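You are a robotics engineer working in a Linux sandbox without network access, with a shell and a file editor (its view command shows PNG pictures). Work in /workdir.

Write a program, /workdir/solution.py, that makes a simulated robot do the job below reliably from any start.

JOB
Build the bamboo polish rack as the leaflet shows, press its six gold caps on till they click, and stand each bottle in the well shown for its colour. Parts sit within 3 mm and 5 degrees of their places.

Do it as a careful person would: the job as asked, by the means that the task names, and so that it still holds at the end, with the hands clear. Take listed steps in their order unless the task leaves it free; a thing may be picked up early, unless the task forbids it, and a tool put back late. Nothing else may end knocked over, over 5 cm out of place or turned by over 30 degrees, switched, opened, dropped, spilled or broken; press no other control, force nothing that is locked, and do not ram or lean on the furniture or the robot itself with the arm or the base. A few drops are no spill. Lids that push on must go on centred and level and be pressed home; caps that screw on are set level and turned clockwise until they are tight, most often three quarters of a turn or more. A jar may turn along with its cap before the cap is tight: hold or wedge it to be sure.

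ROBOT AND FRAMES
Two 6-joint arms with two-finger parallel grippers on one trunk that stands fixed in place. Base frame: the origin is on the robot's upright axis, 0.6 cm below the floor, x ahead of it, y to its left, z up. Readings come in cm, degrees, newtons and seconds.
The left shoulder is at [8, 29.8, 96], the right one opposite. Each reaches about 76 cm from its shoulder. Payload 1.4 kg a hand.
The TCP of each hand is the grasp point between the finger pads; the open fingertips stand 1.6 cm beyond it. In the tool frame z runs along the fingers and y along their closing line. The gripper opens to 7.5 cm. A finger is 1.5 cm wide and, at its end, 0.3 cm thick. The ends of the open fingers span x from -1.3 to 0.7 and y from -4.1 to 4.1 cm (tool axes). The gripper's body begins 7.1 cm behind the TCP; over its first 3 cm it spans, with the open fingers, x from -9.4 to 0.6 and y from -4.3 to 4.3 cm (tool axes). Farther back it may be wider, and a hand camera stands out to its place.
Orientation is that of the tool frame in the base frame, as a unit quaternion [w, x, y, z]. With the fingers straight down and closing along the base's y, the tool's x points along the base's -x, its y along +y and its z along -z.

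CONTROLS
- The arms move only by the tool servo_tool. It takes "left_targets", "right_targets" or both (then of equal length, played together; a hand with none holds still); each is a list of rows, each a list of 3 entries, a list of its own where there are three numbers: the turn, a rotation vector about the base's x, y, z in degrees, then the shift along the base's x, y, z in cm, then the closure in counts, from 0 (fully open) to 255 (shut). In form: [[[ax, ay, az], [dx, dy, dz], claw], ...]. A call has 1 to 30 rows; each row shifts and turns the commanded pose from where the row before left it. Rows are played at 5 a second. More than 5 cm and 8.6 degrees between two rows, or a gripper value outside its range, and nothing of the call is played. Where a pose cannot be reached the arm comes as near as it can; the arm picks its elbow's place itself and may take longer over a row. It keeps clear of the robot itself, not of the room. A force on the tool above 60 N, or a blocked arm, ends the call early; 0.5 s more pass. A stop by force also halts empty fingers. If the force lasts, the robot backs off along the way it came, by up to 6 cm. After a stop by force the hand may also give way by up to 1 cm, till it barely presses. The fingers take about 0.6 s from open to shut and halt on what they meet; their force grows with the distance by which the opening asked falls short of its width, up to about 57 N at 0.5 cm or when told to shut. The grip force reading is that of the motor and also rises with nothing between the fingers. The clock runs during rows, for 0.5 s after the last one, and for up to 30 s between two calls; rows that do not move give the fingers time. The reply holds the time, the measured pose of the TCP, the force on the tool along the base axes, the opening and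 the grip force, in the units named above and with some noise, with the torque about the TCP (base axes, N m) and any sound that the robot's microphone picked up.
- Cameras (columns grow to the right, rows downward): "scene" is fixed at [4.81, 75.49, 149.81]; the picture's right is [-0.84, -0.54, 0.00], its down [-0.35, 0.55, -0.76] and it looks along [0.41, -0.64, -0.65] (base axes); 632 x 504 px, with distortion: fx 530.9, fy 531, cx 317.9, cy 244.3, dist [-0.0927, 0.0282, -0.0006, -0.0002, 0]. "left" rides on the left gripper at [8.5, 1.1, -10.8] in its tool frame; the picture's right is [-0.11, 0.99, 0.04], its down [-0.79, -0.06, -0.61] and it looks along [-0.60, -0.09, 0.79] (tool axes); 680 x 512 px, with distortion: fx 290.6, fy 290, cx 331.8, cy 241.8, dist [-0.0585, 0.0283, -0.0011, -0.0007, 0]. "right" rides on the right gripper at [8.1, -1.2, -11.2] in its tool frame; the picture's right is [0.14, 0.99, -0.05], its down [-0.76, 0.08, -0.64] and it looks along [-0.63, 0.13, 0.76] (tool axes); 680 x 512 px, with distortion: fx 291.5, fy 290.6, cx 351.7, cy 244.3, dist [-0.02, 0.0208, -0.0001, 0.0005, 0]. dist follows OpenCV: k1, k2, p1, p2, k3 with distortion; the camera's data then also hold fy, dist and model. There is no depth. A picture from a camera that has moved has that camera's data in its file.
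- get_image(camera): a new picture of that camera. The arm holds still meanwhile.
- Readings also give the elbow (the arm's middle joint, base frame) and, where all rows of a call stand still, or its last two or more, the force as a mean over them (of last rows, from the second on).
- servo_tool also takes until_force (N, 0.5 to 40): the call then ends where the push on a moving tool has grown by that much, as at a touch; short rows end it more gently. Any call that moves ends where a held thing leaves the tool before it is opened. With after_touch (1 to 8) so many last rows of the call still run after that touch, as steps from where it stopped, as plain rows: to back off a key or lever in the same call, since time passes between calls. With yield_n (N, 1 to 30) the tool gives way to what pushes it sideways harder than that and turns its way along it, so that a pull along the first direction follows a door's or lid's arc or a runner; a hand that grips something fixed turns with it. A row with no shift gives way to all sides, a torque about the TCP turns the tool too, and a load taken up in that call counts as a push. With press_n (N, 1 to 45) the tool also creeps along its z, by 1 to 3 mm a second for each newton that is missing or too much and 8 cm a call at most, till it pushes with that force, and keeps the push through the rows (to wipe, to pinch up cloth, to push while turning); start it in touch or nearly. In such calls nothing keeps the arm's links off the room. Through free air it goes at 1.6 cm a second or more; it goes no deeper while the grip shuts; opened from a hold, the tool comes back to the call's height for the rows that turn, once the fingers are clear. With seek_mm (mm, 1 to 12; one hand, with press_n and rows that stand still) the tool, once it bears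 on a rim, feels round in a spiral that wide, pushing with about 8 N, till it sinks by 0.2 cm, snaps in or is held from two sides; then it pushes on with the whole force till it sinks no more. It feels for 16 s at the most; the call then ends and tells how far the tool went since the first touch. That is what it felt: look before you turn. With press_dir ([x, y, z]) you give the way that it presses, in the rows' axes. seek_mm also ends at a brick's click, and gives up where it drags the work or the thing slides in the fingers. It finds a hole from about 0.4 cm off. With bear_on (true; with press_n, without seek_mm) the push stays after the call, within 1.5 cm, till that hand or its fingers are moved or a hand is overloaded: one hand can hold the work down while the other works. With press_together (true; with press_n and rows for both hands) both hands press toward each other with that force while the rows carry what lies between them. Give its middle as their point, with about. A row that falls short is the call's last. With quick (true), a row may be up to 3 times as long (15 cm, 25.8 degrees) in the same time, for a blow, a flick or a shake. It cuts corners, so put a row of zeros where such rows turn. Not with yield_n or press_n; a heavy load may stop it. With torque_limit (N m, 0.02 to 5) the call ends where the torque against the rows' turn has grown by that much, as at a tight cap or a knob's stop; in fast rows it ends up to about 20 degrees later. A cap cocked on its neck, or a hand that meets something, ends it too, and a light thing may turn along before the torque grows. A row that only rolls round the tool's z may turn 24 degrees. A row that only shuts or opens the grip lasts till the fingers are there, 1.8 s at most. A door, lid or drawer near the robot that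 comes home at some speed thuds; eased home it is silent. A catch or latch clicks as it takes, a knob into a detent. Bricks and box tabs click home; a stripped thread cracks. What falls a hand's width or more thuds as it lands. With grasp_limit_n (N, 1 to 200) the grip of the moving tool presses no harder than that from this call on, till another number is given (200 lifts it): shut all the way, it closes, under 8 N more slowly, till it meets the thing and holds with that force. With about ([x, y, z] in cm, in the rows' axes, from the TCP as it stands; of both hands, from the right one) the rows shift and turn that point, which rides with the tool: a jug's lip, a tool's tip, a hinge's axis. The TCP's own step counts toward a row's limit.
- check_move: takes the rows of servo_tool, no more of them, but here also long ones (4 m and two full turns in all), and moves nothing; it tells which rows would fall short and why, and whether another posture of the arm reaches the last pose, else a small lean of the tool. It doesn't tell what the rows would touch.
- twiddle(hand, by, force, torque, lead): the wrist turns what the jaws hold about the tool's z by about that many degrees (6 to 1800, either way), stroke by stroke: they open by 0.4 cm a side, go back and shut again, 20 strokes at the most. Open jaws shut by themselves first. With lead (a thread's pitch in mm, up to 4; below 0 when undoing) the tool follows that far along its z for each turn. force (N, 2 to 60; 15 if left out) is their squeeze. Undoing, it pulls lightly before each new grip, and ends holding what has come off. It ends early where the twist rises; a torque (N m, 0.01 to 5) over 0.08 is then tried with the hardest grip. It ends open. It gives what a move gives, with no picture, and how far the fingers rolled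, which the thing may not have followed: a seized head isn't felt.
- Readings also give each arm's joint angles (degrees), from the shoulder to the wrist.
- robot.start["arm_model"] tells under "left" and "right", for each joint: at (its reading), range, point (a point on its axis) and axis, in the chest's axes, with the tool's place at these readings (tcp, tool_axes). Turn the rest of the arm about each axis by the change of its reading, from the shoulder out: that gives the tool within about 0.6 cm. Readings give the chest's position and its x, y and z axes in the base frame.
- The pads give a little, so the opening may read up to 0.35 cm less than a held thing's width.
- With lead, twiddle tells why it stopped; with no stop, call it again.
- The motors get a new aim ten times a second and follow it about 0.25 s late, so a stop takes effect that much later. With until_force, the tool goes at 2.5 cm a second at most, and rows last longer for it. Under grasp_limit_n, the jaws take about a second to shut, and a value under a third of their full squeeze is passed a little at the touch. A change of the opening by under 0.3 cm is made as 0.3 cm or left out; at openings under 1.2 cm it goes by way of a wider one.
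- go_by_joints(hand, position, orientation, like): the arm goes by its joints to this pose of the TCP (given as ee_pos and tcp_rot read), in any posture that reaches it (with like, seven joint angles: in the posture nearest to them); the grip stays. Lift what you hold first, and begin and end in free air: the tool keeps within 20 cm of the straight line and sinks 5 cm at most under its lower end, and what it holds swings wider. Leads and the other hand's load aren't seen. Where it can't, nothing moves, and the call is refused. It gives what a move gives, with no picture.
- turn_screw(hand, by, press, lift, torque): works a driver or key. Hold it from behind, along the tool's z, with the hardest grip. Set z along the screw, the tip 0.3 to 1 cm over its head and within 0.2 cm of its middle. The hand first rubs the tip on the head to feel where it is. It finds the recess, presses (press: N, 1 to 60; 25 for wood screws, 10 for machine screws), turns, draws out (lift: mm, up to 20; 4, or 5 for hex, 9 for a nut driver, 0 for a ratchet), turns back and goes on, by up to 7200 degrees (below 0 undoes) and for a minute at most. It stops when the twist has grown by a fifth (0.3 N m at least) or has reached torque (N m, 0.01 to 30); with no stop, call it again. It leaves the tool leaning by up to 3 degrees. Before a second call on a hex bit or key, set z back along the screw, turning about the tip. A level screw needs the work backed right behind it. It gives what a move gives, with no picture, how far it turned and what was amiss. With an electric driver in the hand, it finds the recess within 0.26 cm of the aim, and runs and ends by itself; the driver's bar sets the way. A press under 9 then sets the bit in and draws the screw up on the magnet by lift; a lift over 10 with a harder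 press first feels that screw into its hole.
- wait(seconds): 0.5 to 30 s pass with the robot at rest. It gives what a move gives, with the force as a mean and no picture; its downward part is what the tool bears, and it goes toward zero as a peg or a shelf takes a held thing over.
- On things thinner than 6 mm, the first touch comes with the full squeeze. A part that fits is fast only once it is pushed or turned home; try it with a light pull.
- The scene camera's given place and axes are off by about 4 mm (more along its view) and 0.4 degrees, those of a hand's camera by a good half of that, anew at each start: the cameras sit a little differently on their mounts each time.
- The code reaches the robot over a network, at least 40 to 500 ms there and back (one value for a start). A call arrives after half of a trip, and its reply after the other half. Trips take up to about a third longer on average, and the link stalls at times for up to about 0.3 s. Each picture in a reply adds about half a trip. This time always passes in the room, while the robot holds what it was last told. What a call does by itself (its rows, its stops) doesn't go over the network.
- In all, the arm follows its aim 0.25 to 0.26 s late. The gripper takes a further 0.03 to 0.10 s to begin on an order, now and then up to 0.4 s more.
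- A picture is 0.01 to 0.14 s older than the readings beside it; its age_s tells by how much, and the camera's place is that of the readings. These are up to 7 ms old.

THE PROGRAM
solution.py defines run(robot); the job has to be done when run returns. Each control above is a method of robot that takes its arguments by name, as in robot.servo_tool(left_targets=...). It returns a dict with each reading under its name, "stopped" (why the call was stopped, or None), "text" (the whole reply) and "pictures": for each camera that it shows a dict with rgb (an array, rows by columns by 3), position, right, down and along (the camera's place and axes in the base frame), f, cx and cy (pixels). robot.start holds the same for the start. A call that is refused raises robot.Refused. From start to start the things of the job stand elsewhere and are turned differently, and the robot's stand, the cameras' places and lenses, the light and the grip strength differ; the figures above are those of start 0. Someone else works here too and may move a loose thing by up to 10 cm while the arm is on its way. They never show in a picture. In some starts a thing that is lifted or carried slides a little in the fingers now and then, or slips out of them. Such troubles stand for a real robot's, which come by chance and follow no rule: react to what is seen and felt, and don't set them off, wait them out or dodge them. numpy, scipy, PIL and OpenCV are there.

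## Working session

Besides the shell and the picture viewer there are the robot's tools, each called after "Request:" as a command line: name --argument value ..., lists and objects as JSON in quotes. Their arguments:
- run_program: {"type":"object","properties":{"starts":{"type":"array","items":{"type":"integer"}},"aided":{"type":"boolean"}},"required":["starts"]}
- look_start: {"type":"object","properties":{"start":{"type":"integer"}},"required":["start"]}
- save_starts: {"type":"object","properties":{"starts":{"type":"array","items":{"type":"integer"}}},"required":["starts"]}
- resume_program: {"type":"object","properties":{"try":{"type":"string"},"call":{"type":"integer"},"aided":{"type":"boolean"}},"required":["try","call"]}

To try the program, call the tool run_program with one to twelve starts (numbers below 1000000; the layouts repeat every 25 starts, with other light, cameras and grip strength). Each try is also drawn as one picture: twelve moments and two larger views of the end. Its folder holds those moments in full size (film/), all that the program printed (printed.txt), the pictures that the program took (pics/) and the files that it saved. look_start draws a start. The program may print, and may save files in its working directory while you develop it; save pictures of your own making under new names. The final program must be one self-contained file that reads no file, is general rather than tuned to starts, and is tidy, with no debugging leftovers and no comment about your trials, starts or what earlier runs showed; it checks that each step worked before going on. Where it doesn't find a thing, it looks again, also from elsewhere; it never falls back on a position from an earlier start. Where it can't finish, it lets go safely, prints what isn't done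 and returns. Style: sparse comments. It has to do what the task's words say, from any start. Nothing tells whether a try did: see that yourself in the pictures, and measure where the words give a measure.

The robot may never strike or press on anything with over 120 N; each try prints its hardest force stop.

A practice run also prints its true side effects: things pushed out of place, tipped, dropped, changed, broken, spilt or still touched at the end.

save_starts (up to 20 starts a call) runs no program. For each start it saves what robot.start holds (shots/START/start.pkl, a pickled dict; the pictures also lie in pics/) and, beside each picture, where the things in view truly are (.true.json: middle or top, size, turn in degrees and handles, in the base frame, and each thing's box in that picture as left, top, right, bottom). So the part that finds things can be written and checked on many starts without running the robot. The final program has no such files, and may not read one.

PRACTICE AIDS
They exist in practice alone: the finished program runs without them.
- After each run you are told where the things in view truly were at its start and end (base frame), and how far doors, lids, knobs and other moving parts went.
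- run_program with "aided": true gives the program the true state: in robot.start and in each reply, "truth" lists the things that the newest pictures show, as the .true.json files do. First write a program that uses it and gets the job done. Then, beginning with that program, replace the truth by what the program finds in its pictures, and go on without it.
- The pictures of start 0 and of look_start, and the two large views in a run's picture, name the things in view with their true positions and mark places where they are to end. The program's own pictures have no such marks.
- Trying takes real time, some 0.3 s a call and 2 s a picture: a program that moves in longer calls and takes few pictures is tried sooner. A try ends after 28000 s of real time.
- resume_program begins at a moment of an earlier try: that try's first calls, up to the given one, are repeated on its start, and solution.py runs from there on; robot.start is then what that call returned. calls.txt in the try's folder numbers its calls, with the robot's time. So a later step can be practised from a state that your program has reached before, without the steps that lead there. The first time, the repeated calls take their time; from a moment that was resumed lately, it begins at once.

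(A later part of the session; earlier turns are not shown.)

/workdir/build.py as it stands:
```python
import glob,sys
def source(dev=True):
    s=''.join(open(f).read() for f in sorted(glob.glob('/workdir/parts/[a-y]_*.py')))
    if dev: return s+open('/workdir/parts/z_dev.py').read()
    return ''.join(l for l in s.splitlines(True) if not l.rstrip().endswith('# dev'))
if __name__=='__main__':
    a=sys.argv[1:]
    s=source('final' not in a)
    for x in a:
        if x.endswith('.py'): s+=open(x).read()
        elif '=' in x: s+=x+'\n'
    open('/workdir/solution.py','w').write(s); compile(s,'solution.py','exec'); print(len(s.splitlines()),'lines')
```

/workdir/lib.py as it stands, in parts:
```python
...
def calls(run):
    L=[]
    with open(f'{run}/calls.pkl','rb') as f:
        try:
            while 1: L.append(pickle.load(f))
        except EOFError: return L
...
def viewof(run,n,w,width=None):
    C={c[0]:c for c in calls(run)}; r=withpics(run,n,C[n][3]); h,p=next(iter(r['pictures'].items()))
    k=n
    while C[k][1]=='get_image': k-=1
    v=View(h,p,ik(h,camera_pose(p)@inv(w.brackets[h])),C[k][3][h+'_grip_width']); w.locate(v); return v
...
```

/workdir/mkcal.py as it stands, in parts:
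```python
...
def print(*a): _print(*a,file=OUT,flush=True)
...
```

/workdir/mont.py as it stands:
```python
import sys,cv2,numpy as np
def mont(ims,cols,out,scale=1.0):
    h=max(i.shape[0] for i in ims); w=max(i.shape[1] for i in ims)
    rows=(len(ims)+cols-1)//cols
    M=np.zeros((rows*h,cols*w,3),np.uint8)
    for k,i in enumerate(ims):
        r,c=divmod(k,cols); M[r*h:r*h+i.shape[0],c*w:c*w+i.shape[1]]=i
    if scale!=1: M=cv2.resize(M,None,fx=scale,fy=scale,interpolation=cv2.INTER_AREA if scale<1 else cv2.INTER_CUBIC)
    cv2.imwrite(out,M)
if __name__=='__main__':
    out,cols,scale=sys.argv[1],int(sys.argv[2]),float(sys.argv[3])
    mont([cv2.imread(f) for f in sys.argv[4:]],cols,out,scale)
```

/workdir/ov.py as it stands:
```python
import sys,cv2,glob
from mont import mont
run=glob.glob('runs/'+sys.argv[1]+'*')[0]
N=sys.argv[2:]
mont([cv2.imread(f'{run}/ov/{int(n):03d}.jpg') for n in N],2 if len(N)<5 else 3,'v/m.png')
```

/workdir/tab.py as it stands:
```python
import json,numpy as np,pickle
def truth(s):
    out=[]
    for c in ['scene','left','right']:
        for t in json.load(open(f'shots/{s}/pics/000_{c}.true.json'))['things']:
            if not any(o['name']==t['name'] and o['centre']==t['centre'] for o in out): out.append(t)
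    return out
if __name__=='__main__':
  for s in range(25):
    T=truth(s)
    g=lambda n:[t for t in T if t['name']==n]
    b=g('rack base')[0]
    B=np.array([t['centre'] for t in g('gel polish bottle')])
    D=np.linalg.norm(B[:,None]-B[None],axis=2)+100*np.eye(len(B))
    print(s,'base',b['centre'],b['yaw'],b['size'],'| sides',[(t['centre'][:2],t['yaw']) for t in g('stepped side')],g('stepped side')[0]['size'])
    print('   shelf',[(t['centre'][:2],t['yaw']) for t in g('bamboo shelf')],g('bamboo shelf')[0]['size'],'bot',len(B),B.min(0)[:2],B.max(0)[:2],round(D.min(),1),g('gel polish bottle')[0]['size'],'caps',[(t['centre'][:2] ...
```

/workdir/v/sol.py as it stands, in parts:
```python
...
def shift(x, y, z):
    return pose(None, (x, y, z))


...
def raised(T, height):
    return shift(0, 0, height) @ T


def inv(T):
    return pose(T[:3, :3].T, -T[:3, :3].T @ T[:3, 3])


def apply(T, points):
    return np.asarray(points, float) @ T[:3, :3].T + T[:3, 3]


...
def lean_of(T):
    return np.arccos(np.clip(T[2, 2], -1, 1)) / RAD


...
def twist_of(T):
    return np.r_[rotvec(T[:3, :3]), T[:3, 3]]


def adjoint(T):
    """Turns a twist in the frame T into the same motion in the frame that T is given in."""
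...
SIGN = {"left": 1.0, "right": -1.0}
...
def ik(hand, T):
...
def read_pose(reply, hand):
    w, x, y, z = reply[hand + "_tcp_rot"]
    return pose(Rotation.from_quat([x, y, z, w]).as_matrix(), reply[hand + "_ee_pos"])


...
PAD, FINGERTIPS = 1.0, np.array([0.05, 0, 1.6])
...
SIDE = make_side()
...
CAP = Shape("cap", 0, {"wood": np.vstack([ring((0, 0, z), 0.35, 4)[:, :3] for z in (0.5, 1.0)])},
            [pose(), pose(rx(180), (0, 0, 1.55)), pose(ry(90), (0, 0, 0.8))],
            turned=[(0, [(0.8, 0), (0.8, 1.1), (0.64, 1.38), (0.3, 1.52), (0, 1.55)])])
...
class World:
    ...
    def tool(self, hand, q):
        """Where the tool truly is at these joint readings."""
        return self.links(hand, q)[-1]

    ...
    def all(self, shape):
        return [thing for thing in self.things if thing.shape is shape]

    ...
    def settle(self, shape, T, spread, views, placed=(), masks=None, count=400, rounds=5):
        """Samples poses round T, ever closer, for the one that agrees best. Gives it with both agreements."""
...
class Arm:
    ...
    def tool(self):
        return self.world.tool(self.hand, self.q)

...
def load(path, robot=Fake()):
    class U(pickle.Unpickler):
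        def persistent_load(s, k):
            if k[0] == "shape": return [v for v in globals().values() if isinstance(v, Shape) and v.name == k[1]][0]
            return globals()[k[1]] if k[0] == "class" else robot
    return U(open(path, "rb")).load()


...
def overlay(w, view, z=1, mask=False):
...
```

```bash
cd /workdir && ./lg 043_start0 400 | grep -v " at \[" | cut -c1-170 | head -120
```

```text
/workdir/runs/043_start0
[38] base [((1.91), array([52.03, 9.15, 0. ])), ((1.82), array([54.29, 10.65, 0. ]))]
[51] base move [52.21 11.27] -94.68 [(array([41.21, 14.27]), (-102.67509765855348))] ['bottle', 'bottle', 'bottle'] 5.62
[51] ASIDE bottle left [37.71 16.66] [40. 34.]
[53] before grip 0.81
[55] grip 1.44 1.49 56.7
[57] fit bottle10:0.78
[59] fit bottle10:0.93
[63] ASIDE bottle left [43.9 26.94] [46. 32.]
[65] before grip 0.91
[68] grip 1.44 1.49 57.2
[70] fit bottle11:0.96
[72] fit bottle11:1.00
[76] ASIDE bottle right [33.34 13.16] [44. -6.]
[79] before grip 0.9
[81] grip 1.47 1.49 57.2
[83] fit bottle14:0.68
[85] fit bottle14:0.72
[92] before grip 0.97
[99] grip 1.65 1.69 56.8
[107] dragged left [41. 14.4] -102.53 0.96
[107] base move [41. 14.4] -102.53 [] [] 0.42
[107] CARRY side 4 [1] left tilt 10 [0. 2.22 3.56] 0.61 0.15 True
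[109] before grip 0.95
[111] grip 1.08 1.16 56.8
[113] fit side4:0.98
[115] retrack False ['side'] 0.9 0.94
[115] fit side4:0.72
[117] fit side4:0.64
[120] MISFIT side
[123] fit side4:0.73
[125] fit side4:0.76
[131] seated [ 1.51 0.26 -0.19 -0.02 0.04 0.18] 0.86
[131] CARRY side 5 [-1] left tilt 20 [0. 4.81 6.16] 0.17 0.8 True
[133] before grip 0.95
[136] grip 4.72 4.81 56.8
[138] fit side5:0.97
[140] fit side5:0.96
[142] fit side5:0.95
[149] seated [ 0.08 -0.07 0.02 -0.01 -0.03 -0. ] 0.95
[149] CARRY shelf 3 [0] right tilt 20 [0. 0. 1.02] 0.42 0.07 True
[152] before grip 0.96
[154] grip 4.44 4.53 56.8
[156] fit shelf3:0.95
[158] fit shelf3:0.93
[160] fit shelf3:0.94
[166] seated [-0.15 0.21 0.15 0.04 0.05 -0.02] 0.91
[166] CARRY shelf 1 [1] right tilt 20 [-2.41 0. 1.02] 0.53 0.12 True
[168] before grip 0.94
[170] grip 4.44 4.52 56.7
[171] TEXT ['stopped in row 5 (right hand): the held thing left the tool; the commanded pose is now the measured one']
[171] TROUBLE the right arm was stopped: stopped in row 5 (right hand): the held thing left the tool; the commanded pose is now the measured one
[178] retrack False ['bottle'] 0.88 0.88
[178] refound shelf 1 [ 48.41 -20.81 3.91] [ 48.42 -21.03 -0.04] 0.33 1.41
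[178] CARRY shelf 1 [1] right tilt 20 [-2.41 0. 1.02] 0.57 0.12 True
[180] before grip 0.94
[182] grip 4.44 4.52 56.7
[184] fit shelf1:0.93
[186] fit shelf1:0.90
[188] fit shelf1:0.91
[197] seated [-0.23 0.04 0.04 0.08 -0. 0.02] 0.86
[197] CARRY shelf 2 [2] right tilt 30 [-2.41 0. 1.07] 0.7 0.16 True
[199] before grip 0.95
[202] grip 4.44 4.52 56.4
[204] fit shelf2:0.88
[206] fit shelf2:0.88
[208] fit shelf2:0.86
[217] seated [-0.08 0.25 -0.08 0.06 0.01 -0. ] 0.86
[217] CARRY cap 16 [2, -1] left tilt 12 [0. 0. 1.01] 0.09 0.11 True
[220] before grip 1.0
[225] grip 1.36 1.54 56.8
[227] fit cap16:0.91
[229] fit cap16:1.00
[231] fit cap16:0.90
[236] seated [ 0.05 -0.26 -0.2 0. 0.05 0.24] 0.69
[236] CARRY cap 20 [2, 1] right tilt 24 [0. 0. 1.09] 0.02 0.11 True
[239] before grip 0.88
[242] grip 1.36 1.54 56.7
[244] fit cap20:0.77
[246] fit cap20:0.86
[248] fit cap20:0.93
[256] seated [-0.22 0.04 -0.33 0.03 0.01 0.16] 0.81
[256] CARRY cap 19 [1, -1] left tilt 42 [0. 0. 1.15] 0.47 1.28 True
[259] before grip 1.0
[262] grip 1.44 1.54 56.6
[262] TROUBLE a pose is out of the left arm's reach
[265] fit cap19:0.80
[269] retrack False ['bottle'] 0.83 0.86
[269] CARRY cap 19 [1, -1] left tilt 34 [0. 0. 1.13] 0.07 0.82 True
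[271] before grip 0.88
[273] grip 1.44 1.54 57.6
[275] fit cap19:0.94
[277] fit cap19:1.00
[279] fit cap19:1.00
[285] seated [ 0.46 -0.2 -0.06 0.01 0.1 0.21] 1.0
[285] CARRY cap 18 [1, 1] right tilt 34 [0. 0. 1.13] 0.01 0.76 True
[288] before grip 0.85
[291] grip 1.36 1.54 57.5
[293] fit cap18:1.00
[295] fit cap18:0.92
[297] fit cap18:0.92
[304] seated [ 0.08 0.01 -0.39 -0.07 0.14 0.16] 0.88
[304] CARRY cap 17 [0, -1] right tilt 34 [0. 0. 1.13] 0.2 0.03 False
[306] before grip 0.88
[308] grip 1.44 1.54 57.0
[310] fit cap17:0.94
[312] fit cap17:0.94
[316] retrack False ['bottle'] 0.87 0.87
[316] fit bottle11:0.29
[316] CARRY cap 17 [0, -1] left tilt 12 [0. 0. 1.01] 0.05 0.31 True
[319] before grip 1.0
[324] grip 1.4 1.54 56.7
[326] fit cap17:0.45
[328] fit cap17:0.55
[330] fit cap17:0.91
[335] seated [0.22 0.17 0.3 0.02 0.04 0.13] 0.81
[335] CARRY cap 15 [0, 1] right tilt 42 [0. 0. 1.15] 0.01 1.19 True
[338] before grip 0.88
[342] grip 1.44 1.54 57.0
[344] fit cap15:0.94
```

```bash
cd /workdir && ./lg 043_start3 400 | grep -v found | cut -c1-170 | head -150
```

```text
/workdir/runs/043_start3
[38] base [((1.93), array([49.35, 3.1 , 0. ])), ((1.8), array([50.8 , 3.34, 0. ]))]
[55] base move [49.05 2.75] -90.78 [(array([40.05, 2.75]), (-90.78290244422861))] ['bottle', 'bottle'] 3.96
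[55] ASIDE bottle left [37.05 11.89] [46. 24.]
[57] before grip 0.88
[59] grip 1.34 1.45 53.6
[61] fit bottle9:0.82
[63] fit bottle9:0.91
[64] at [-0.18 0.02 -0.04] [-0.02 -0.03 0.08] F [2.5, -0.6, 2.1] 
[67] ASIDE bottle left [32.85 9.64] [38. 26.]
[69] before grip 0.82
[72] grip 1.36 1.45 54.6
[75] fit bottle11:0.84
[77] fit bottle11:0.84
[78] at [0.22 0.01 0.14] [0.1 0.21 0.05] F [1.1, -0.3, 0.6] 
[83] before grip 0.99
[85] retrack False ['bottle'] 0.85 0.87
[88] grip 1.61 1.64 54.1
[96] dragged left [39.77 3.03] -90.39 0.93
[96] base move [39.77 3.03] -90.39 [] [] 0.0
[96] CARRY side 4 [1] left tilt 30 [0. 2.16 3.47] 0.79 0.42 True
[98] before grip 0.97
[101] grip 1.06 1.13 53.6
[103] fit side4:0.94
[105] fit side4:0.82
[107] fit side4:0.76
[110] at [-6.11 0.29 -0.26] [ 0.01 -0.47 0.15] F [2.3, -4.5, -0.3] 
[111] at [ 0.24 -0.32 0.17] [0.01 0.24 0.17] F [-2.4, 2.7, -0.6] 
[114] seated [ 0.62 -0.27 -0.16 -0.02 0.03 0.08] 0.95
[114] CARRY side 5 [-1] left tilt 20 [0. 4.69 6.02] 0.17 0.47 True
[116] before grip 0.97
[119] grip 4.61 4.69 53.5
[121] fit side5:0.98
[123] fit side5:0.94
[125] fit side5:0.90
[129] at [-5.97 0.23 0.01] [-0.05 -0.49 0.26] F [5.3, -2.2, -0.8] 
[130] at [ 0.01 -0.22 -0.28] [0.18 0.09 0.05] F [-5.9, 3.1, -1.3] 
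[133] seated [-0.02 -0.96 -0.14 0.1 -0.04 0.01] 0.94
[133] CARRY shelf 2 [0] right tilt 10 [0. 0. 0.95] 0.38 0.09 True
[136] before grip 1.0
[138] grip 4.31 4.41 53.7
[140] fit shelf2:0.99
[143] fit shelf2:0.94
[145] fit shelf2:0.94
[150] at [ 0.42 -0.32 0.16] [0.12 0.15 1.09] F [-1.7, -2.1, -0.7] 
[151] at [ 0.09 -0.15 0.17] [0.15 0.07 0.03] F [-2.0, -3.1, 0.0] 
[154] seated [ 0.21 0.25 0.26 0.08 0.02 -0.02] 0.87
[154] CARRY shelf 3 [1] right tilt 10 [0. 0. 0.95] 0.38 0.11 True
[156] before grip 0.99
[159] grip 4.33 4.41 53.8
[161] fit shelf3:0.97
[164] fit shelf3:0.91
[166] fit shelf3:0.92
[169] at [ 0.71 -0.17 -0.08] [0.16 0.17 0.63] F [-2.9, -3.4, -0.8] 
[170] at [ 0.24 -0. 0.02] [0. 0.11 0.01] F [2.8, 2.7, 2.0] 
[174] seated [ 0.22 -0.02 0.21 0.01 0.04 0.04] 0.93
[174] CARRY shelf 1 [2] right tilt 20 [0. 0. 1.02] 0.53 0.19 True
[176] retrack True ['shelf'] 0.58 0.41
[176] retrack False ['shelf'] 0.58 0.86
[176] before grip 0.74
[180] grip 4.31 4.41 54.4
[182] fit shelf1:0.66
[184] fit shelf1:0.61
[186] fit shelf1:0.58
[189] at [1.53 1.41 0.06] [-0.5 0.62 1.58] F [-3.7, -2.7, 0.2] 
[189] MISFIT shelf
[192] fit shelf1:0.58
[194] fit shelf1:0.58
[197] at [1.68 1.35 0.19] [-0.33 0.68 1.59] F [-7.0, -5.0, -0.7] 
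[197] MISFIT shelf
[200] fit shelf1:0.60
[202] fit shelf1:0.58
[207] at [1.12 1.21 0.03] [-0.2 0.85 1.72] F [1.9, 2.0, 0.2] 
[207] MISFIT shelf
[209] TROUBLE the shelf wouldn't go in
[212] fit shelf1:0.63
[213] at [0.01 0.13 0.02] [ 0.02 0.06 -0.05] F [-2.4, -0.4, 0.3] 
[216] CARRY shelf 1 [2] right tilt 20 [0. 0. 1.02] 0.03 0.19 True
[220] before grip 0.72
[223] grip 4.28 4.41 54.0
[225] fit shelf1:0.65
[227] fit shelf1:0.65
[229] fit shelf1:0.68
[231] at [ 0.92 1.09 -0.08] [-0.41 0.51 1.59] F [-4.3, -3.1, 1.1] 
[231] MISFIT shelf
[234] fit shelf1:0.67
[236] fit shelf1:0.66
[239] at [1.66 1.32 0.3 ] [-0.43 0.62 1.6 ] F [-4.6, -2.7, 2.4] 
[239] MISFIT shelf
[242] fit shelf1:0.64
[244] fit shelf1:0.67
[246] at [1.24 1.22 0.12] [-0.38 0.62 1.62] F [-6.4, -4.8, 0.7] 
[246] MISFIT shelf
[248] TROUBLE the shelf wouldn't go in
[251] fit shelf1:0.65
[252] at [-0.1 -0.05 -0.05] [ 0.15 -0.11 -0.04] F [-3.0, -1.7, 0.8] 
[255] CARRY shelf 1 [2] right tilt 20 [0. 0. 1.02] 0.03 0.19 True
[257] before grip 0.69
[261] grip 4.33 4.41 54.3
[263] fit shelf1:0.65
[265] fit shelf1:0.58
[267] fit shelf1:0.58
[269] at [1.15 1.38 0.23] [-0.52 0.58 1.57] F [-2.6, -2.2, 1.1] 
[269] MISFIT shelf
[272] fit shelf1:0.58
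[274] fit shelf1:0.57
[276] at [1.35 1.09 0.14] [-0.26 0.57 1.55] F [-7.0, -6.3, 0.9] 
[276] MISFIT shelf
[279] fit shelf1:0.58
[281] fit shelf1:0.57
[284] at [1.25 1.33 0.18] [-0.26 0.74 1.52] F [-6.5, -5.0, 0.1] 
[284] MISFIT shelf
[286] TROUBLE the shelf wouldn't go in
[289] fit shelf1:0.65
[290] at [ 0.15 -0.17 -0.29] [-0.02 -0.04 -0.01] F [-4.3, -1.8, -0.6] 
[293] CARRY shelf 1 [2] right tilt 20 [0. 0. 1.02] 0.03 0.19 True
[295] before grip 0.72
[298] grip 4.3 4.41 53.7
[300] fit shelf1:0.64
[302] fit shelf1:0.66
[304] fit shelf1:0.62
[308] at [ 1.21 1.15 -0.14] [-0.28 0.69 1.62] F [-5.4, -4.8, 0.4] 
[308] MISFIT shelf
[311] fit shelf1:0.65
[313] fit shelf1:0.60
[316] at [1.87 1.56 0.03] [-0.38 0.9 1.56] F [-7.4, -5.2, 0.7] 
[316] MISFIT shelf
[319] fit shelf1:0.65
[321] fit shelf1:0.62
[323] at [1.45 1.5 0.2 ] [-0.56 0.57 1.53] F [-3.4, -3.8, 1.0] 
[323] MISFIT shelf
[325] TROUBLE the shelf wouldn't go in
[328] fit shelf1:0.66
[329] at [0.19 0.03 0.07] [ 0.02 0.04 -0.04] F [0.2, -1.2, 2.4] 
[332] CARRY shelf 1 [2] right tilt 20 [0. 0. 1.02] 0.03 0.19 True
[334] before grip 0.73
[337] grip 4.31 4.41 53.6
[339] fit shelf1:0.65
[341] fit shelf1:0.61
[343] fit shelf1:0.59
[346] at [1.7 1.22 0.02] [-0.33 0.74 1.6 ] F [-3.8, -2.8, 0.6] 
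[346] MISFIT shelf
[349] fit shelf1:0.60
[351] fit shelf1:0.60
[356] at [1.52 1.05 0.62] [-0.41 0.74 1.65] F [-3.1, -3.6, 0.4] 
[356] MISFIT shelf
[359] fit shelf1:0.61
[361] fit shelf1:0.62
[363] at [1.67 1.08 0.3 ] [-0.44 0.62 1.6 ] F [-0.1, -0.5, 2.8] 
[363] MISFIT shelf
```

```bash
cd /workdir && cat lib.py | head -70 && python3 ov.py 043_start3 176 182 220 && cat > t40.py <<'E'
import sys; from lib import *
run=sys.argv[1]; prev={}
for n,name,kw,r in calls(run):
    tr=r.get('truth') or []
    cur=[(t['name'],np.array(t['centre'])) for t in tr]
    if n in map(int,sys.argv[2:]): print(n,[(a,b) for a,b in cur if 'shelf' in a])
E
python3 t40.py 043_start3 174 175 176
```

```text
import build,pickle,time,glob,json,os,sys
open('/workdir/v/sol.py','w').write(build.source()); sys.path.insert(0,'/workdir/v')
import sol
from sol import *
from mont import mont
from tab import truth
np.set_printoptions(precision=2,suppress=True,linewidth=170)
def calls(run):
    L=[]
    with open(f'{run}/calls.pkl','rb') as f:
        try:
            while 1: L.append(pickle.load(f))
        except EOFError: return L
_P={}
def picfile(run,n,c=None):
    if n==0: return f'{run}/pics/000_{c}.png'
    if run not in _P:
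        N=[c[0] for c in calls(run) if c[1]=='get_image']
        _P[run]=dict(zip(N,sorted(glob.glob(f'{run}/pics/*.png'),key=lambda f:int(os.path.basename(f).split('_')[0]))[-len(N):]))
    return _P[run][n]
def withpics(run,n,r):
    return dict(r,pictures={c:dict(p,rgb=cv2.imread(picfile(run,n,c))[...,::-1].copy()) for c,p in r['pictures'].items()})
class Replay:
    class Refused(Exception): pass
    def __init__(s,run,n=0):
        s.run=run; s.L={c[0]:c for c in calls(run)}; DEV['n']=n; s.start=withpics(run,n,s.L[n][3]) if n==0 else s.L[n][3]
    def __getattr__(s,name):
        def call(**kw):
            DEV['n']+=1; n,nm,k,r=s.L[DEV['n']]; assert nm==name,(n,nm,name)
            return withpics(s.run,n,r)
        return call
def topmap(b,z=5):
    w=b.world; r=np.clip(b.room,-1,6); im=cv2.resize(np.where(r>0,120+r*15,30).astype(np.uint8),None,fx=z,fy=z,interpolation=0); im=np.dstack([im]*3)
    P=lambda p:((p[:,[1,0]]-(TABLE_AREA[2],TABLE_AREA[0])+.5)*z).astype(np.int32)
    for sh,T in w.furniture: cv2.polylines(im,[cv2.convexHull(P(apply(T,sh.hulls[0])))],True,(0,0,255))
    for t in w.standing():
        c={'base':(60,150,220),'side':(20,70,140),'shelf':(80,190,240),'cap':(0,255,255),'bottle':(200,0,200)}[t.shape.name]
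        for h in t.shape.hulls: cv2.fillConvexPoly(im,cv2.convexHull(P(apply(w.place_of(t),h*w.scale))),c)
    return im[::-1,::-1].copy()
def swatch(tones):
    t=np.array(tones); c=np.exp(np.c_[-t[:,1],0*t[:,0],t[:,0]]); c=c/c.max(1,keepdims=True)*np.exp(t[:,2:])*130
    return cv2.resize(np.clip(c,0,255).astype(np.uint8).reshape(3,3,3),None,fx=25,fy=25,interpolation=0)
def tracks(run,first=None):
    """per servo call: n, hand, commanded joints per row, reached joints before and after"""
    C=(calls(first[0])[:first[1]+1] if first else [])+calls(run)[1 if first else 0:]; cmd={h:read_pose(C[0][3],h) for h in SIGN}; last=C[0][3]; out=[]
    for n,name,kw,r in C[1:]:
        if name!='servo_tool': continue
        for h in SIGN:
            if h+'_targets' in kw:
                Q=[ik(h,cmd[h])]
                for a,d,c in kw[h+'_targets']: cmd[h]=pose(rot(a)@cmd[h][:3,:3],cmd[h][:3,3]+d); Q.append(ik(h,cmd[h]))
                if all(q is not None for q in Q): out.append((n,h,np.array(Q),ik(h,read_pose(last,h)),ik(h,read_pose(r,h))))
        last=r
    return out
def viewof(run,n,w,width=None):
    C={c[0]:c for c in calls(run)}; r=withpics(run,n,C[n][3]); h,p=next(iter(r['pictures'].items()))
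    k=n
    while C[k][1]=='get_image': k-=1
    v=View(h,p,ik(h,camera_pose(p)@inv(w.brackets[h])),C[k][3][h+'_grip_width']); w.locate(v); return v
def crop(im,c,z,r=(340,256)):
    im=cv2.copyMakeBorder(im,r[1],r[1],r[0],r[0],0); x,y=np.clip((np.array(c)*z).astype(int),0,(680*z,512*z)); return im[y:y+2*r[1],x:x+2*r[0]]Traceback (most recent call last):
  File "/workdir/t40.py", line 3, in <module>
    for n,name,kw,r in calls(run):
                       ~~~~~^^^^^
  File "/workdir/lib.py", line 10, in calls
    with open(f'{run}/calls.pkl','rb') as f:
         ~~~~^^^^^^^^^^^^^^^^^^^^^^^^^
FileNotFoundError: [Errno 2] No such file or directory: '043_start3/calls.pkl'
```

View /workdir/v/m.png

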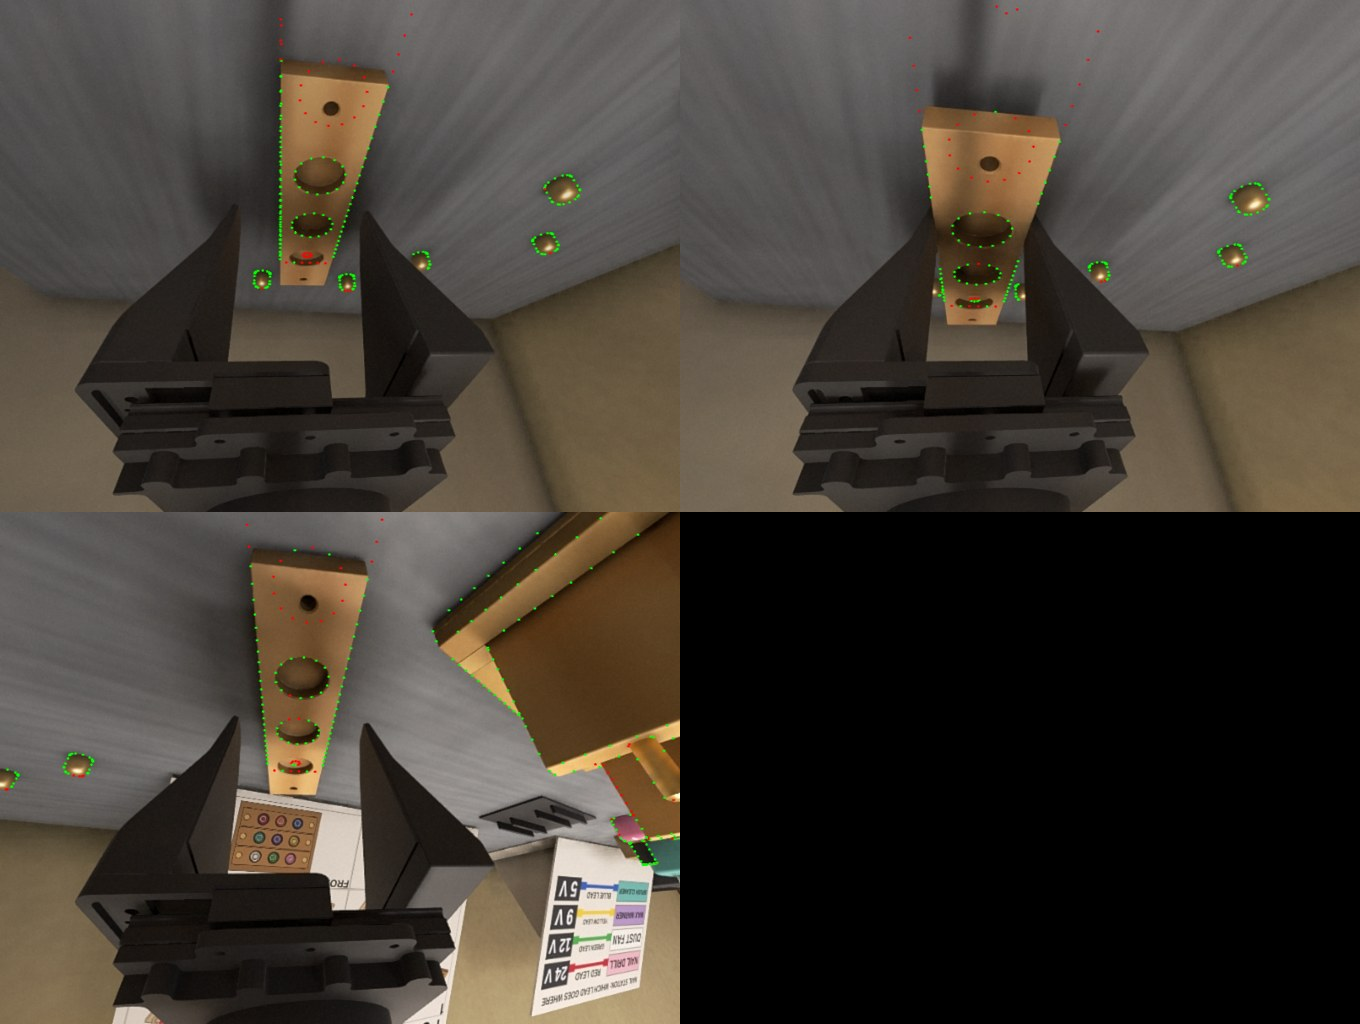

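```bash
cd /workdir && cat > t40.py <<'E'
import sys; from lib import *
# list movements of things not near a gripper
run='runs/'+sys.argv[1]; prev={}
C=calls(run)
print({k:v for k,v in C[0][3]['truth'][3].items()})
for n,name,kw,r in C:
    tr=r.get('truth') or []
    if n in map(int,sys.argv[2:]): print(n,name,[(np.array(t['centre']),t['yaw']) for t in tr if 'shelf' in t['name']])
E
python3 t40.py 043_start3 0 50 130 156 170 174 175 176
```

```text
{'name': 'bamboo shelf', 'centre': [39.4, -29.7, 75.6], 'size': [20.3, 4.4, 1.1], 'yaw': -84.0, 'tilt': 0, 'foot_top_z': [75.1, 76.2]}
0 start [(array([ 39.4, -29.7,  75.6]), -84.0), (array([ 45.8, -24.8,  75.6]), -76.0), (array([ 55.2, -25.1,  75.6]), -73.0)]
50 servo_tool [(array([ 39.4, -29.7,  75.6]), -84.0), (array([ 45.8, -24.8,  75.6]), -76.0), (array([ 55.2, -25.1,  75.6]), -73.0)]
130 servo_tool [(array([ 39.4, -29.7,  75.6]), -84.0), (array([ 45.8, -24.8,  75.6]), -76.0)]
156 get_image [(array([35.5,  2.9, 78.9]), 90.0), (array([ 45.8, -24.8,  75.6]), -76.0), (array([ 55.2, -25.1,  75.6]), -73.0)]
170 servo_tool [(array([35.6,  2.9, 78.9]), 90.0), (array([40.3,  3. , 81.4]), 90.0), (array([ 55.2, -25.1,  75.6]), -73.0)]
174 get_image [(array([35.6,  2.9, 78.9]), 90.0), (array([40.3,  3. , 81.4]), 90.0), (array([ 55.2, -25.1,  75.6]), -73.0)]
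175 servo_tool [(array([35.6,  2.9, 78.9]), 90.0), (array([40.3,  3. , 81.4]), 90.0), (array([ 57.9, -29.7,  75.6]), -74.0)]
176 get_image [(array([35.6,  2.9, 78.9]), 90.0), (array([40.3,  3. , 81.4]), 90.0), (array([ 58.1, -30. ,  75.6]), -74.0)]
```

```bash
cd /workdir; grep -h -e resync -e "^\[[0-9]*\] time" -e TEXT runs/03[0-9]*/out.txt runs/04*/out.txt | grep -v "heard: snap" | cut -c1-220 | tail -30; cat > t41.py <<'E'
from lib import *
C={c[0]:c for c in calls('runs/043_start0')}
for n in (258,261,262): print(n,ik('left',read_pose(C[n][3],'left')))
job=load('runs/043_start0/state/256_step.pkl')[0]
print([(i,t.local[:2,3]) for i,t in enumerate(job.world.things) if t.shape is CAP])
E
python3 t41.py; ls runs/043_start0/state | tr '\n' ' '
```

```text
[326] time 259.18 10.48
[424] TEXT ['right hand out of reach, approached as far as the arm can: row 10 (row 10: the arm would meet the other arm; short by 1.3 cm and 1.0 degrees)']
[424] resync right [ 7.18 11.43 -7.72 -2.46  2.11  5.28]
[427] TEXT ['right hand out of reach, approached as far as the arm can: row 1 (row 1: the arm would meet the other arm; short by 0.6 cm and 0.0 degrees)']
[427] resync right [  7.36  11.83  -0.41 -10.09   2.09   5.37]
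[428] TEXT ['right hand out of reach, approached as far as the arm can: row 1 (row 1: the arm would meet the other arm; short by 4.2 cm and 1.0 degrees)']
[429] TEXT ['right hand out of reach, approached as far as the arm can: row 1 (row 1: the arm would meet the other arm; short by 2.4 cm and 1.0 degrees)']
[431] time 252.55 5.35
[574] time 632.1 16.4
[96] time 134.16 20.53
[57] time 88.0 13.77
[116] time 144.86 21.88
[171] TEXT ['stopped in row 5 (right hand): the held thing left the tool; the commanded pose is now the measured one']
[353] time 634.14 54.12
[403] time 706.18 41.68
258 [-29.17  74.32  32.54  27.01   5.23  -1.15]
261 [-30.27  76.76  35.04  22.3    5.15  -1.05]
262 [-30.26  76.71  35.49  21.55   5.03  -1.11]
[(15, array([ 69.43, -16.5 ])), (16, array([-9.05,  4.9 ])), (17, array([ 68.03, -20.98])), (18, array([ 63.88, -12.81])), (19, array([63.63, -3.42])), (20, array([9.06, 4.81]))]
038_sweep.pkl 051_step.pkl 089_step.pkl 107_step.pkl 118_fit.pkl 126_fit.pkl 131_step.pkl 144_fit.pkl 149_step.pkl 161_fit.pkl 166_step.pkl 172_step.pkl 178_search.pkl 192_fit.pkl 197_step.pkl 212_fit.pkl 217_step.pkl 232_fit.pkl 236_step.pkl 252_fit.pkl 256_step.pkl 269_step.pkl 281_fit.pkl 285_step.pkl 300_fit.pkl 304_step.pkl 331_fit.pkl 335_step.pkl 349_fit.pkl 353_end.pkl 
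```

```bash
cd /workdir && cat > ev.py <<'E'
import sys; from lib import *
# events: things that moved while no gripper was near, and in-hand slides
for run in sys.argv[1:]:
    C=calls('runs/'+run); prev=None; tool={}; width={}; last={}
    for n,name,kw,r in C:
        for h in SIGN:
            if h+'_ee_pos' in r: tool[h]=read_pose(r,h); width[h]=(r[h+'_grip_width'],r[h+'_grasp_force'])
        cur=[(t['name'],np.array(t['centre']),t['tilt'],t['yaw']) for t in r.get('truth') or []]
        if prev is None: prev=list(cur)
        for a,c,tl,yw in cur:
            same=[k for k,p in enumerate(prev) if p[0]==a]
            d=[np.linalg.norm(prev[k][1]-c) for k in same]
            if same and min(d)<0.4: prev[same[np.argmin(d)]]=(a,c,tl,yw); continue
            gone=[k for k in same if all(np.linalg.norm(prev[k][1]-e[1])>0.4 for e in cur if e[0]==a)]
            held=[h for h in SIGN if width[h][1]>20 and np.linalg.norm(tool[h][:3,3]-c)<(13 if 'base' in a else 8)]
            k=min(gone,key=lambda k:np.linalg.norm(prev[k][1]-c)-100*(prev[k][2]=='held')) if gone else None
            if not held and k is not None and ('cap' not in a or np.linalg.norm(prev[k][1]-c)<11): print(run,n,name,a,prev[k][1],'->',c,tl,'(was held)' if prev[k][2]=='held' else '')
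            e=(a,c,'held' if held else tl,yw)
            if k is None or 'cap' in a and not held and prev[k][2]!='held': prev.append(e)
            else: prev[k]=e
E
python3 ev.py 043_start0 043_start3 | head -60; python3 ov.py 043_start0 113 115 117 131
```

```text
043_start0 40 get_image locking cap [ 63.9 -13.   75.9] -> [ 69.4 -16.7  75.9] 0 
043_start0 306 get_image locking cap [ 69.4 -16.7  75.9] -> [ 68.  -21.1  75.9] 0 
043_start3 69 get_image locking cap [ 65.4 -38.6  75.8] -> [ 57.  -40.5  75.8] 0 
043_start3 103 get_image locking cap [ 65.4 -38.6  75.8] -> [ 69.8 -32.3  75.8] 0 
043_start3 175 servo_tool bamboo shelf [ 55.2 -25.1  75.6] -> [ 57.9 -29.7  75.6] 0 
```

View /workdir/v/m.png

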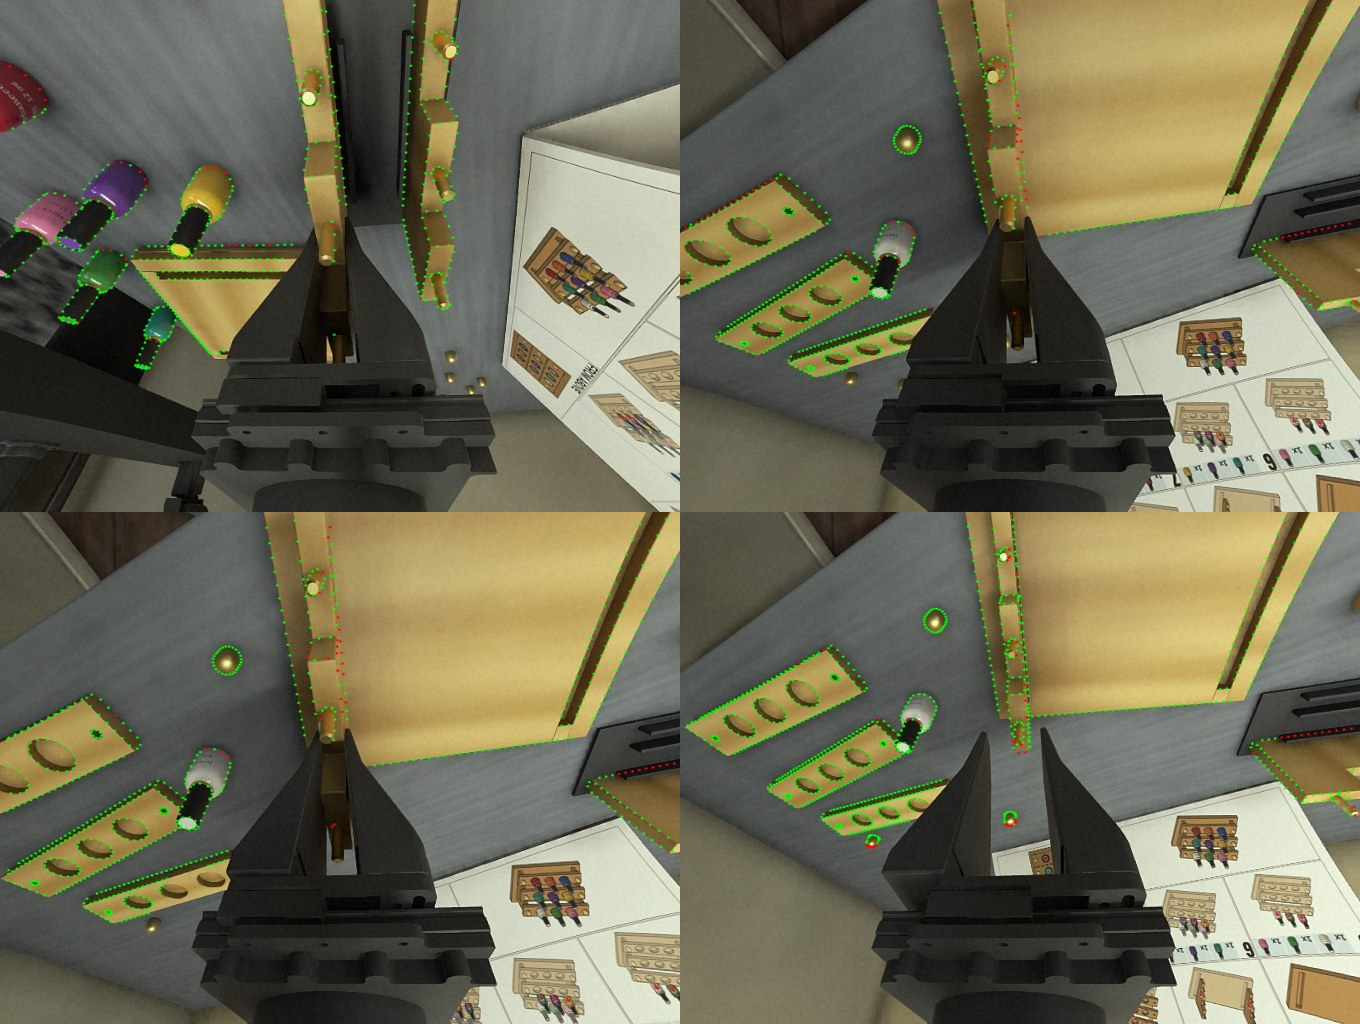

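```bash
cd /workdir && cat > t41.py <<'E'
from lib import *
run='runs/043_start0'
C={c[0]:c for c in calls(run)}
job=load(run+'/state/118_fit.pkl')[0]; w=job.world; arm=job.bench.arms['left']; th=arm.held
for n in (111,112,114,116,118,119,120,122,124):
    if C[n][1]!='servo_tool': continue
    r=C[n][3]; T=raised(w.tool('left',ik('left',read_pose(r,'left'))),w.x[0])
    t=min([t for t in r['truth'] if 'side' in t['name']],key=lambda t:np.linalg.norm(T[:3,3]-t['centre']))
    print(n,apply(inv(T),t['centre']),t['tilt'],t['yaw'],'est',apply(th.local,SIDE.middle*w.scale),lean_of(T@th.local),r['left_grip_width'],r['left_grasp_force'])
for n in (113,115,117,123,125):
    v=viewof(run,n,w); tool=w.tool('left',v.q)
    A=adjoint(inv(th.local)@shift(0,0,PAD))*np.array([1,8,1,.8,.05,.8])
    for cnt,rd in ((800,7),(3000,10)):
        t0=time.time(); T,p,e=w.settle(SIDE,tool@th.local,A@A.T,[v],count=cnt,rounds=rd)
        print(n,twist_of(shift(0,0,-PAD)@inv(tool)@T@inv(th.local)@shift(0,0,PAD)),round(p,2),round(e,2),round(time.time()-t0,2))
E
python3 t41.py
```

```text
111 [ 1.64  0.36 -0.85] 0 172.0 est [2.27 0.04 0.63] 6.816952403629232 1.08 56.8
112 [ 1.76  0.43 -0.83] 0 171.0 est [2.27 0.04 0.63] 6.839177974918688 1.08 57.2
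114 [2.   0.07 0.63] 7 -104.0 est [2.27 0.04 0.63] 6.392494340680287 1.08 56.9
116 [2.   0.05 0.63] 10 -103.0 est [2.27 0.04 0.63] 8.680546390201 1.08 56.9
118 [1.96 0.04 0.56] 10 -103.0 est [2.27 0.04 0.63] 9.020586641400788 1.08 57.0
119 [1.94 0.05 0.62] 8 -103.0 est [2.27 0.04 0.63] 6.421593469159261 1.08 57.0
120 [2.03 0.19 0.6 ] 1 -103.0 est [2.27 0.04 0.63] 0.7672809151764032 1.08 57.8
122 [1.91 0.14 0.67] 10 -103.0 est [2.27 0.04 0.63] 8.883273972375392 1.08 57.2
124 [1.89 0.21 0.67] 11 -103.0 est [2.27 0.04 0.63] 9.408796267580959 1.08 57.1
113 [-0.07  4.33 -0.31 -0.31 -0.02 -1.21] 0.86 0.89 0.09
113 [ 0.06  5.14 -0.38 -0.32  0.   -1.14] 0.87 0.89 0.2
115 [ 0.56  2.18  0.44 -0.07 -0.06  0.33] 0.89 0.66 0.08
115 [ 0.74  0.86  0.47 -0.04 -0.06  0.08] 0.89 0.68 0.22
117 [ 0.88  0.78  0.43 -0.03 -0.05  0.07] 0.89 0.65 0.09
117 [ 0.78  1.72  0.45 -0.05 -0.05  0.19] 0.89 0.66 0.23
123 [ 0.18 -0.87 -0.29 -0.   -0.    0.07] 0.87 0.63 0.08
123 [ 2.25  0.41  0.5  -0.04 -0.06  0.15] 0.89 0.66 0.22
125 [ 0.18 -1.91 -0.64  0.02  0.04 -0.21] 0.85 0.66 0.08
125 [ 0.13 -0.89 -0.35 -0.    0.   -0.03] 0.87 0.67 0.2
```

```bash
cd /workdir; cat > t41.py <<'E'
from lib import *
run='runs/043_start0'
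job=load(run+'/state/118_fit.pkl')[0]; w=job.world; arm=job.bench.arms['left']; th=arm.held; L=th.local; ims=[]
for n in (113,115,117,123):
    v=viewof(run,n,w); tool=w.tool('left',v.q); th.local=L
    A=adjoint(inv(th.local)@shift(0,0,PAD))*np.array([3,8,3,.8,.15,.8])
    for cnt,rd in ((800,7),(8000,12)):
        t0=time.time(); T,p,e=w.settle(SIDE,tool@L,A@A.T,[v],count=cnt,rounds=rd)
        print(n,twist_of(shift(0,0,-PAD)@inv(tool)@T@inv(L)@shift(0,0,PAD)),round(p,2),round(e,2),round(time.time()-t0,2))
    th.local=inv(tool)@T
    keepth=w.things; w.things=[th]
    ims.append(overlay(w,v,3)[0:900,780:1140]); w.things=keepth
cv2.imwrite('v/m.png',np.hstack(ims))
E
python3 t41.py
```

```text
113 [-0.01  5.41 -0.42 -0.32  0.01 -1.11] 0.87 0.89 0.08
113 [ 2.77  5.22  0.73 -0.33 -0.11 -1.15] 0.89 0.76 0.62
115 [ 1.85  2.21  1.27 -0.05 -0.13  0.23] 0.9 0.69 0.08
115 [ 1.85  2.66  1.17 -0.07 -0.13  0.37] 0.9 0.68 0.75
117 [ 2.35  2.18  1.19 -0.15 -0.16  0.6 ] 0.9 0.66 0.08
117 [ 2.35  2.36  1.19 -0.14 -0.16  0.61] 0.9 0.68 0.75
123 [ 2.87  2.33  1.39 -0.07 -0.16  0.35] 0.9 0.66 0.08
123 [ 3.25  1.75  0.89 -0.08 -0.11  0.39] 0.89 0.69 0.69
```

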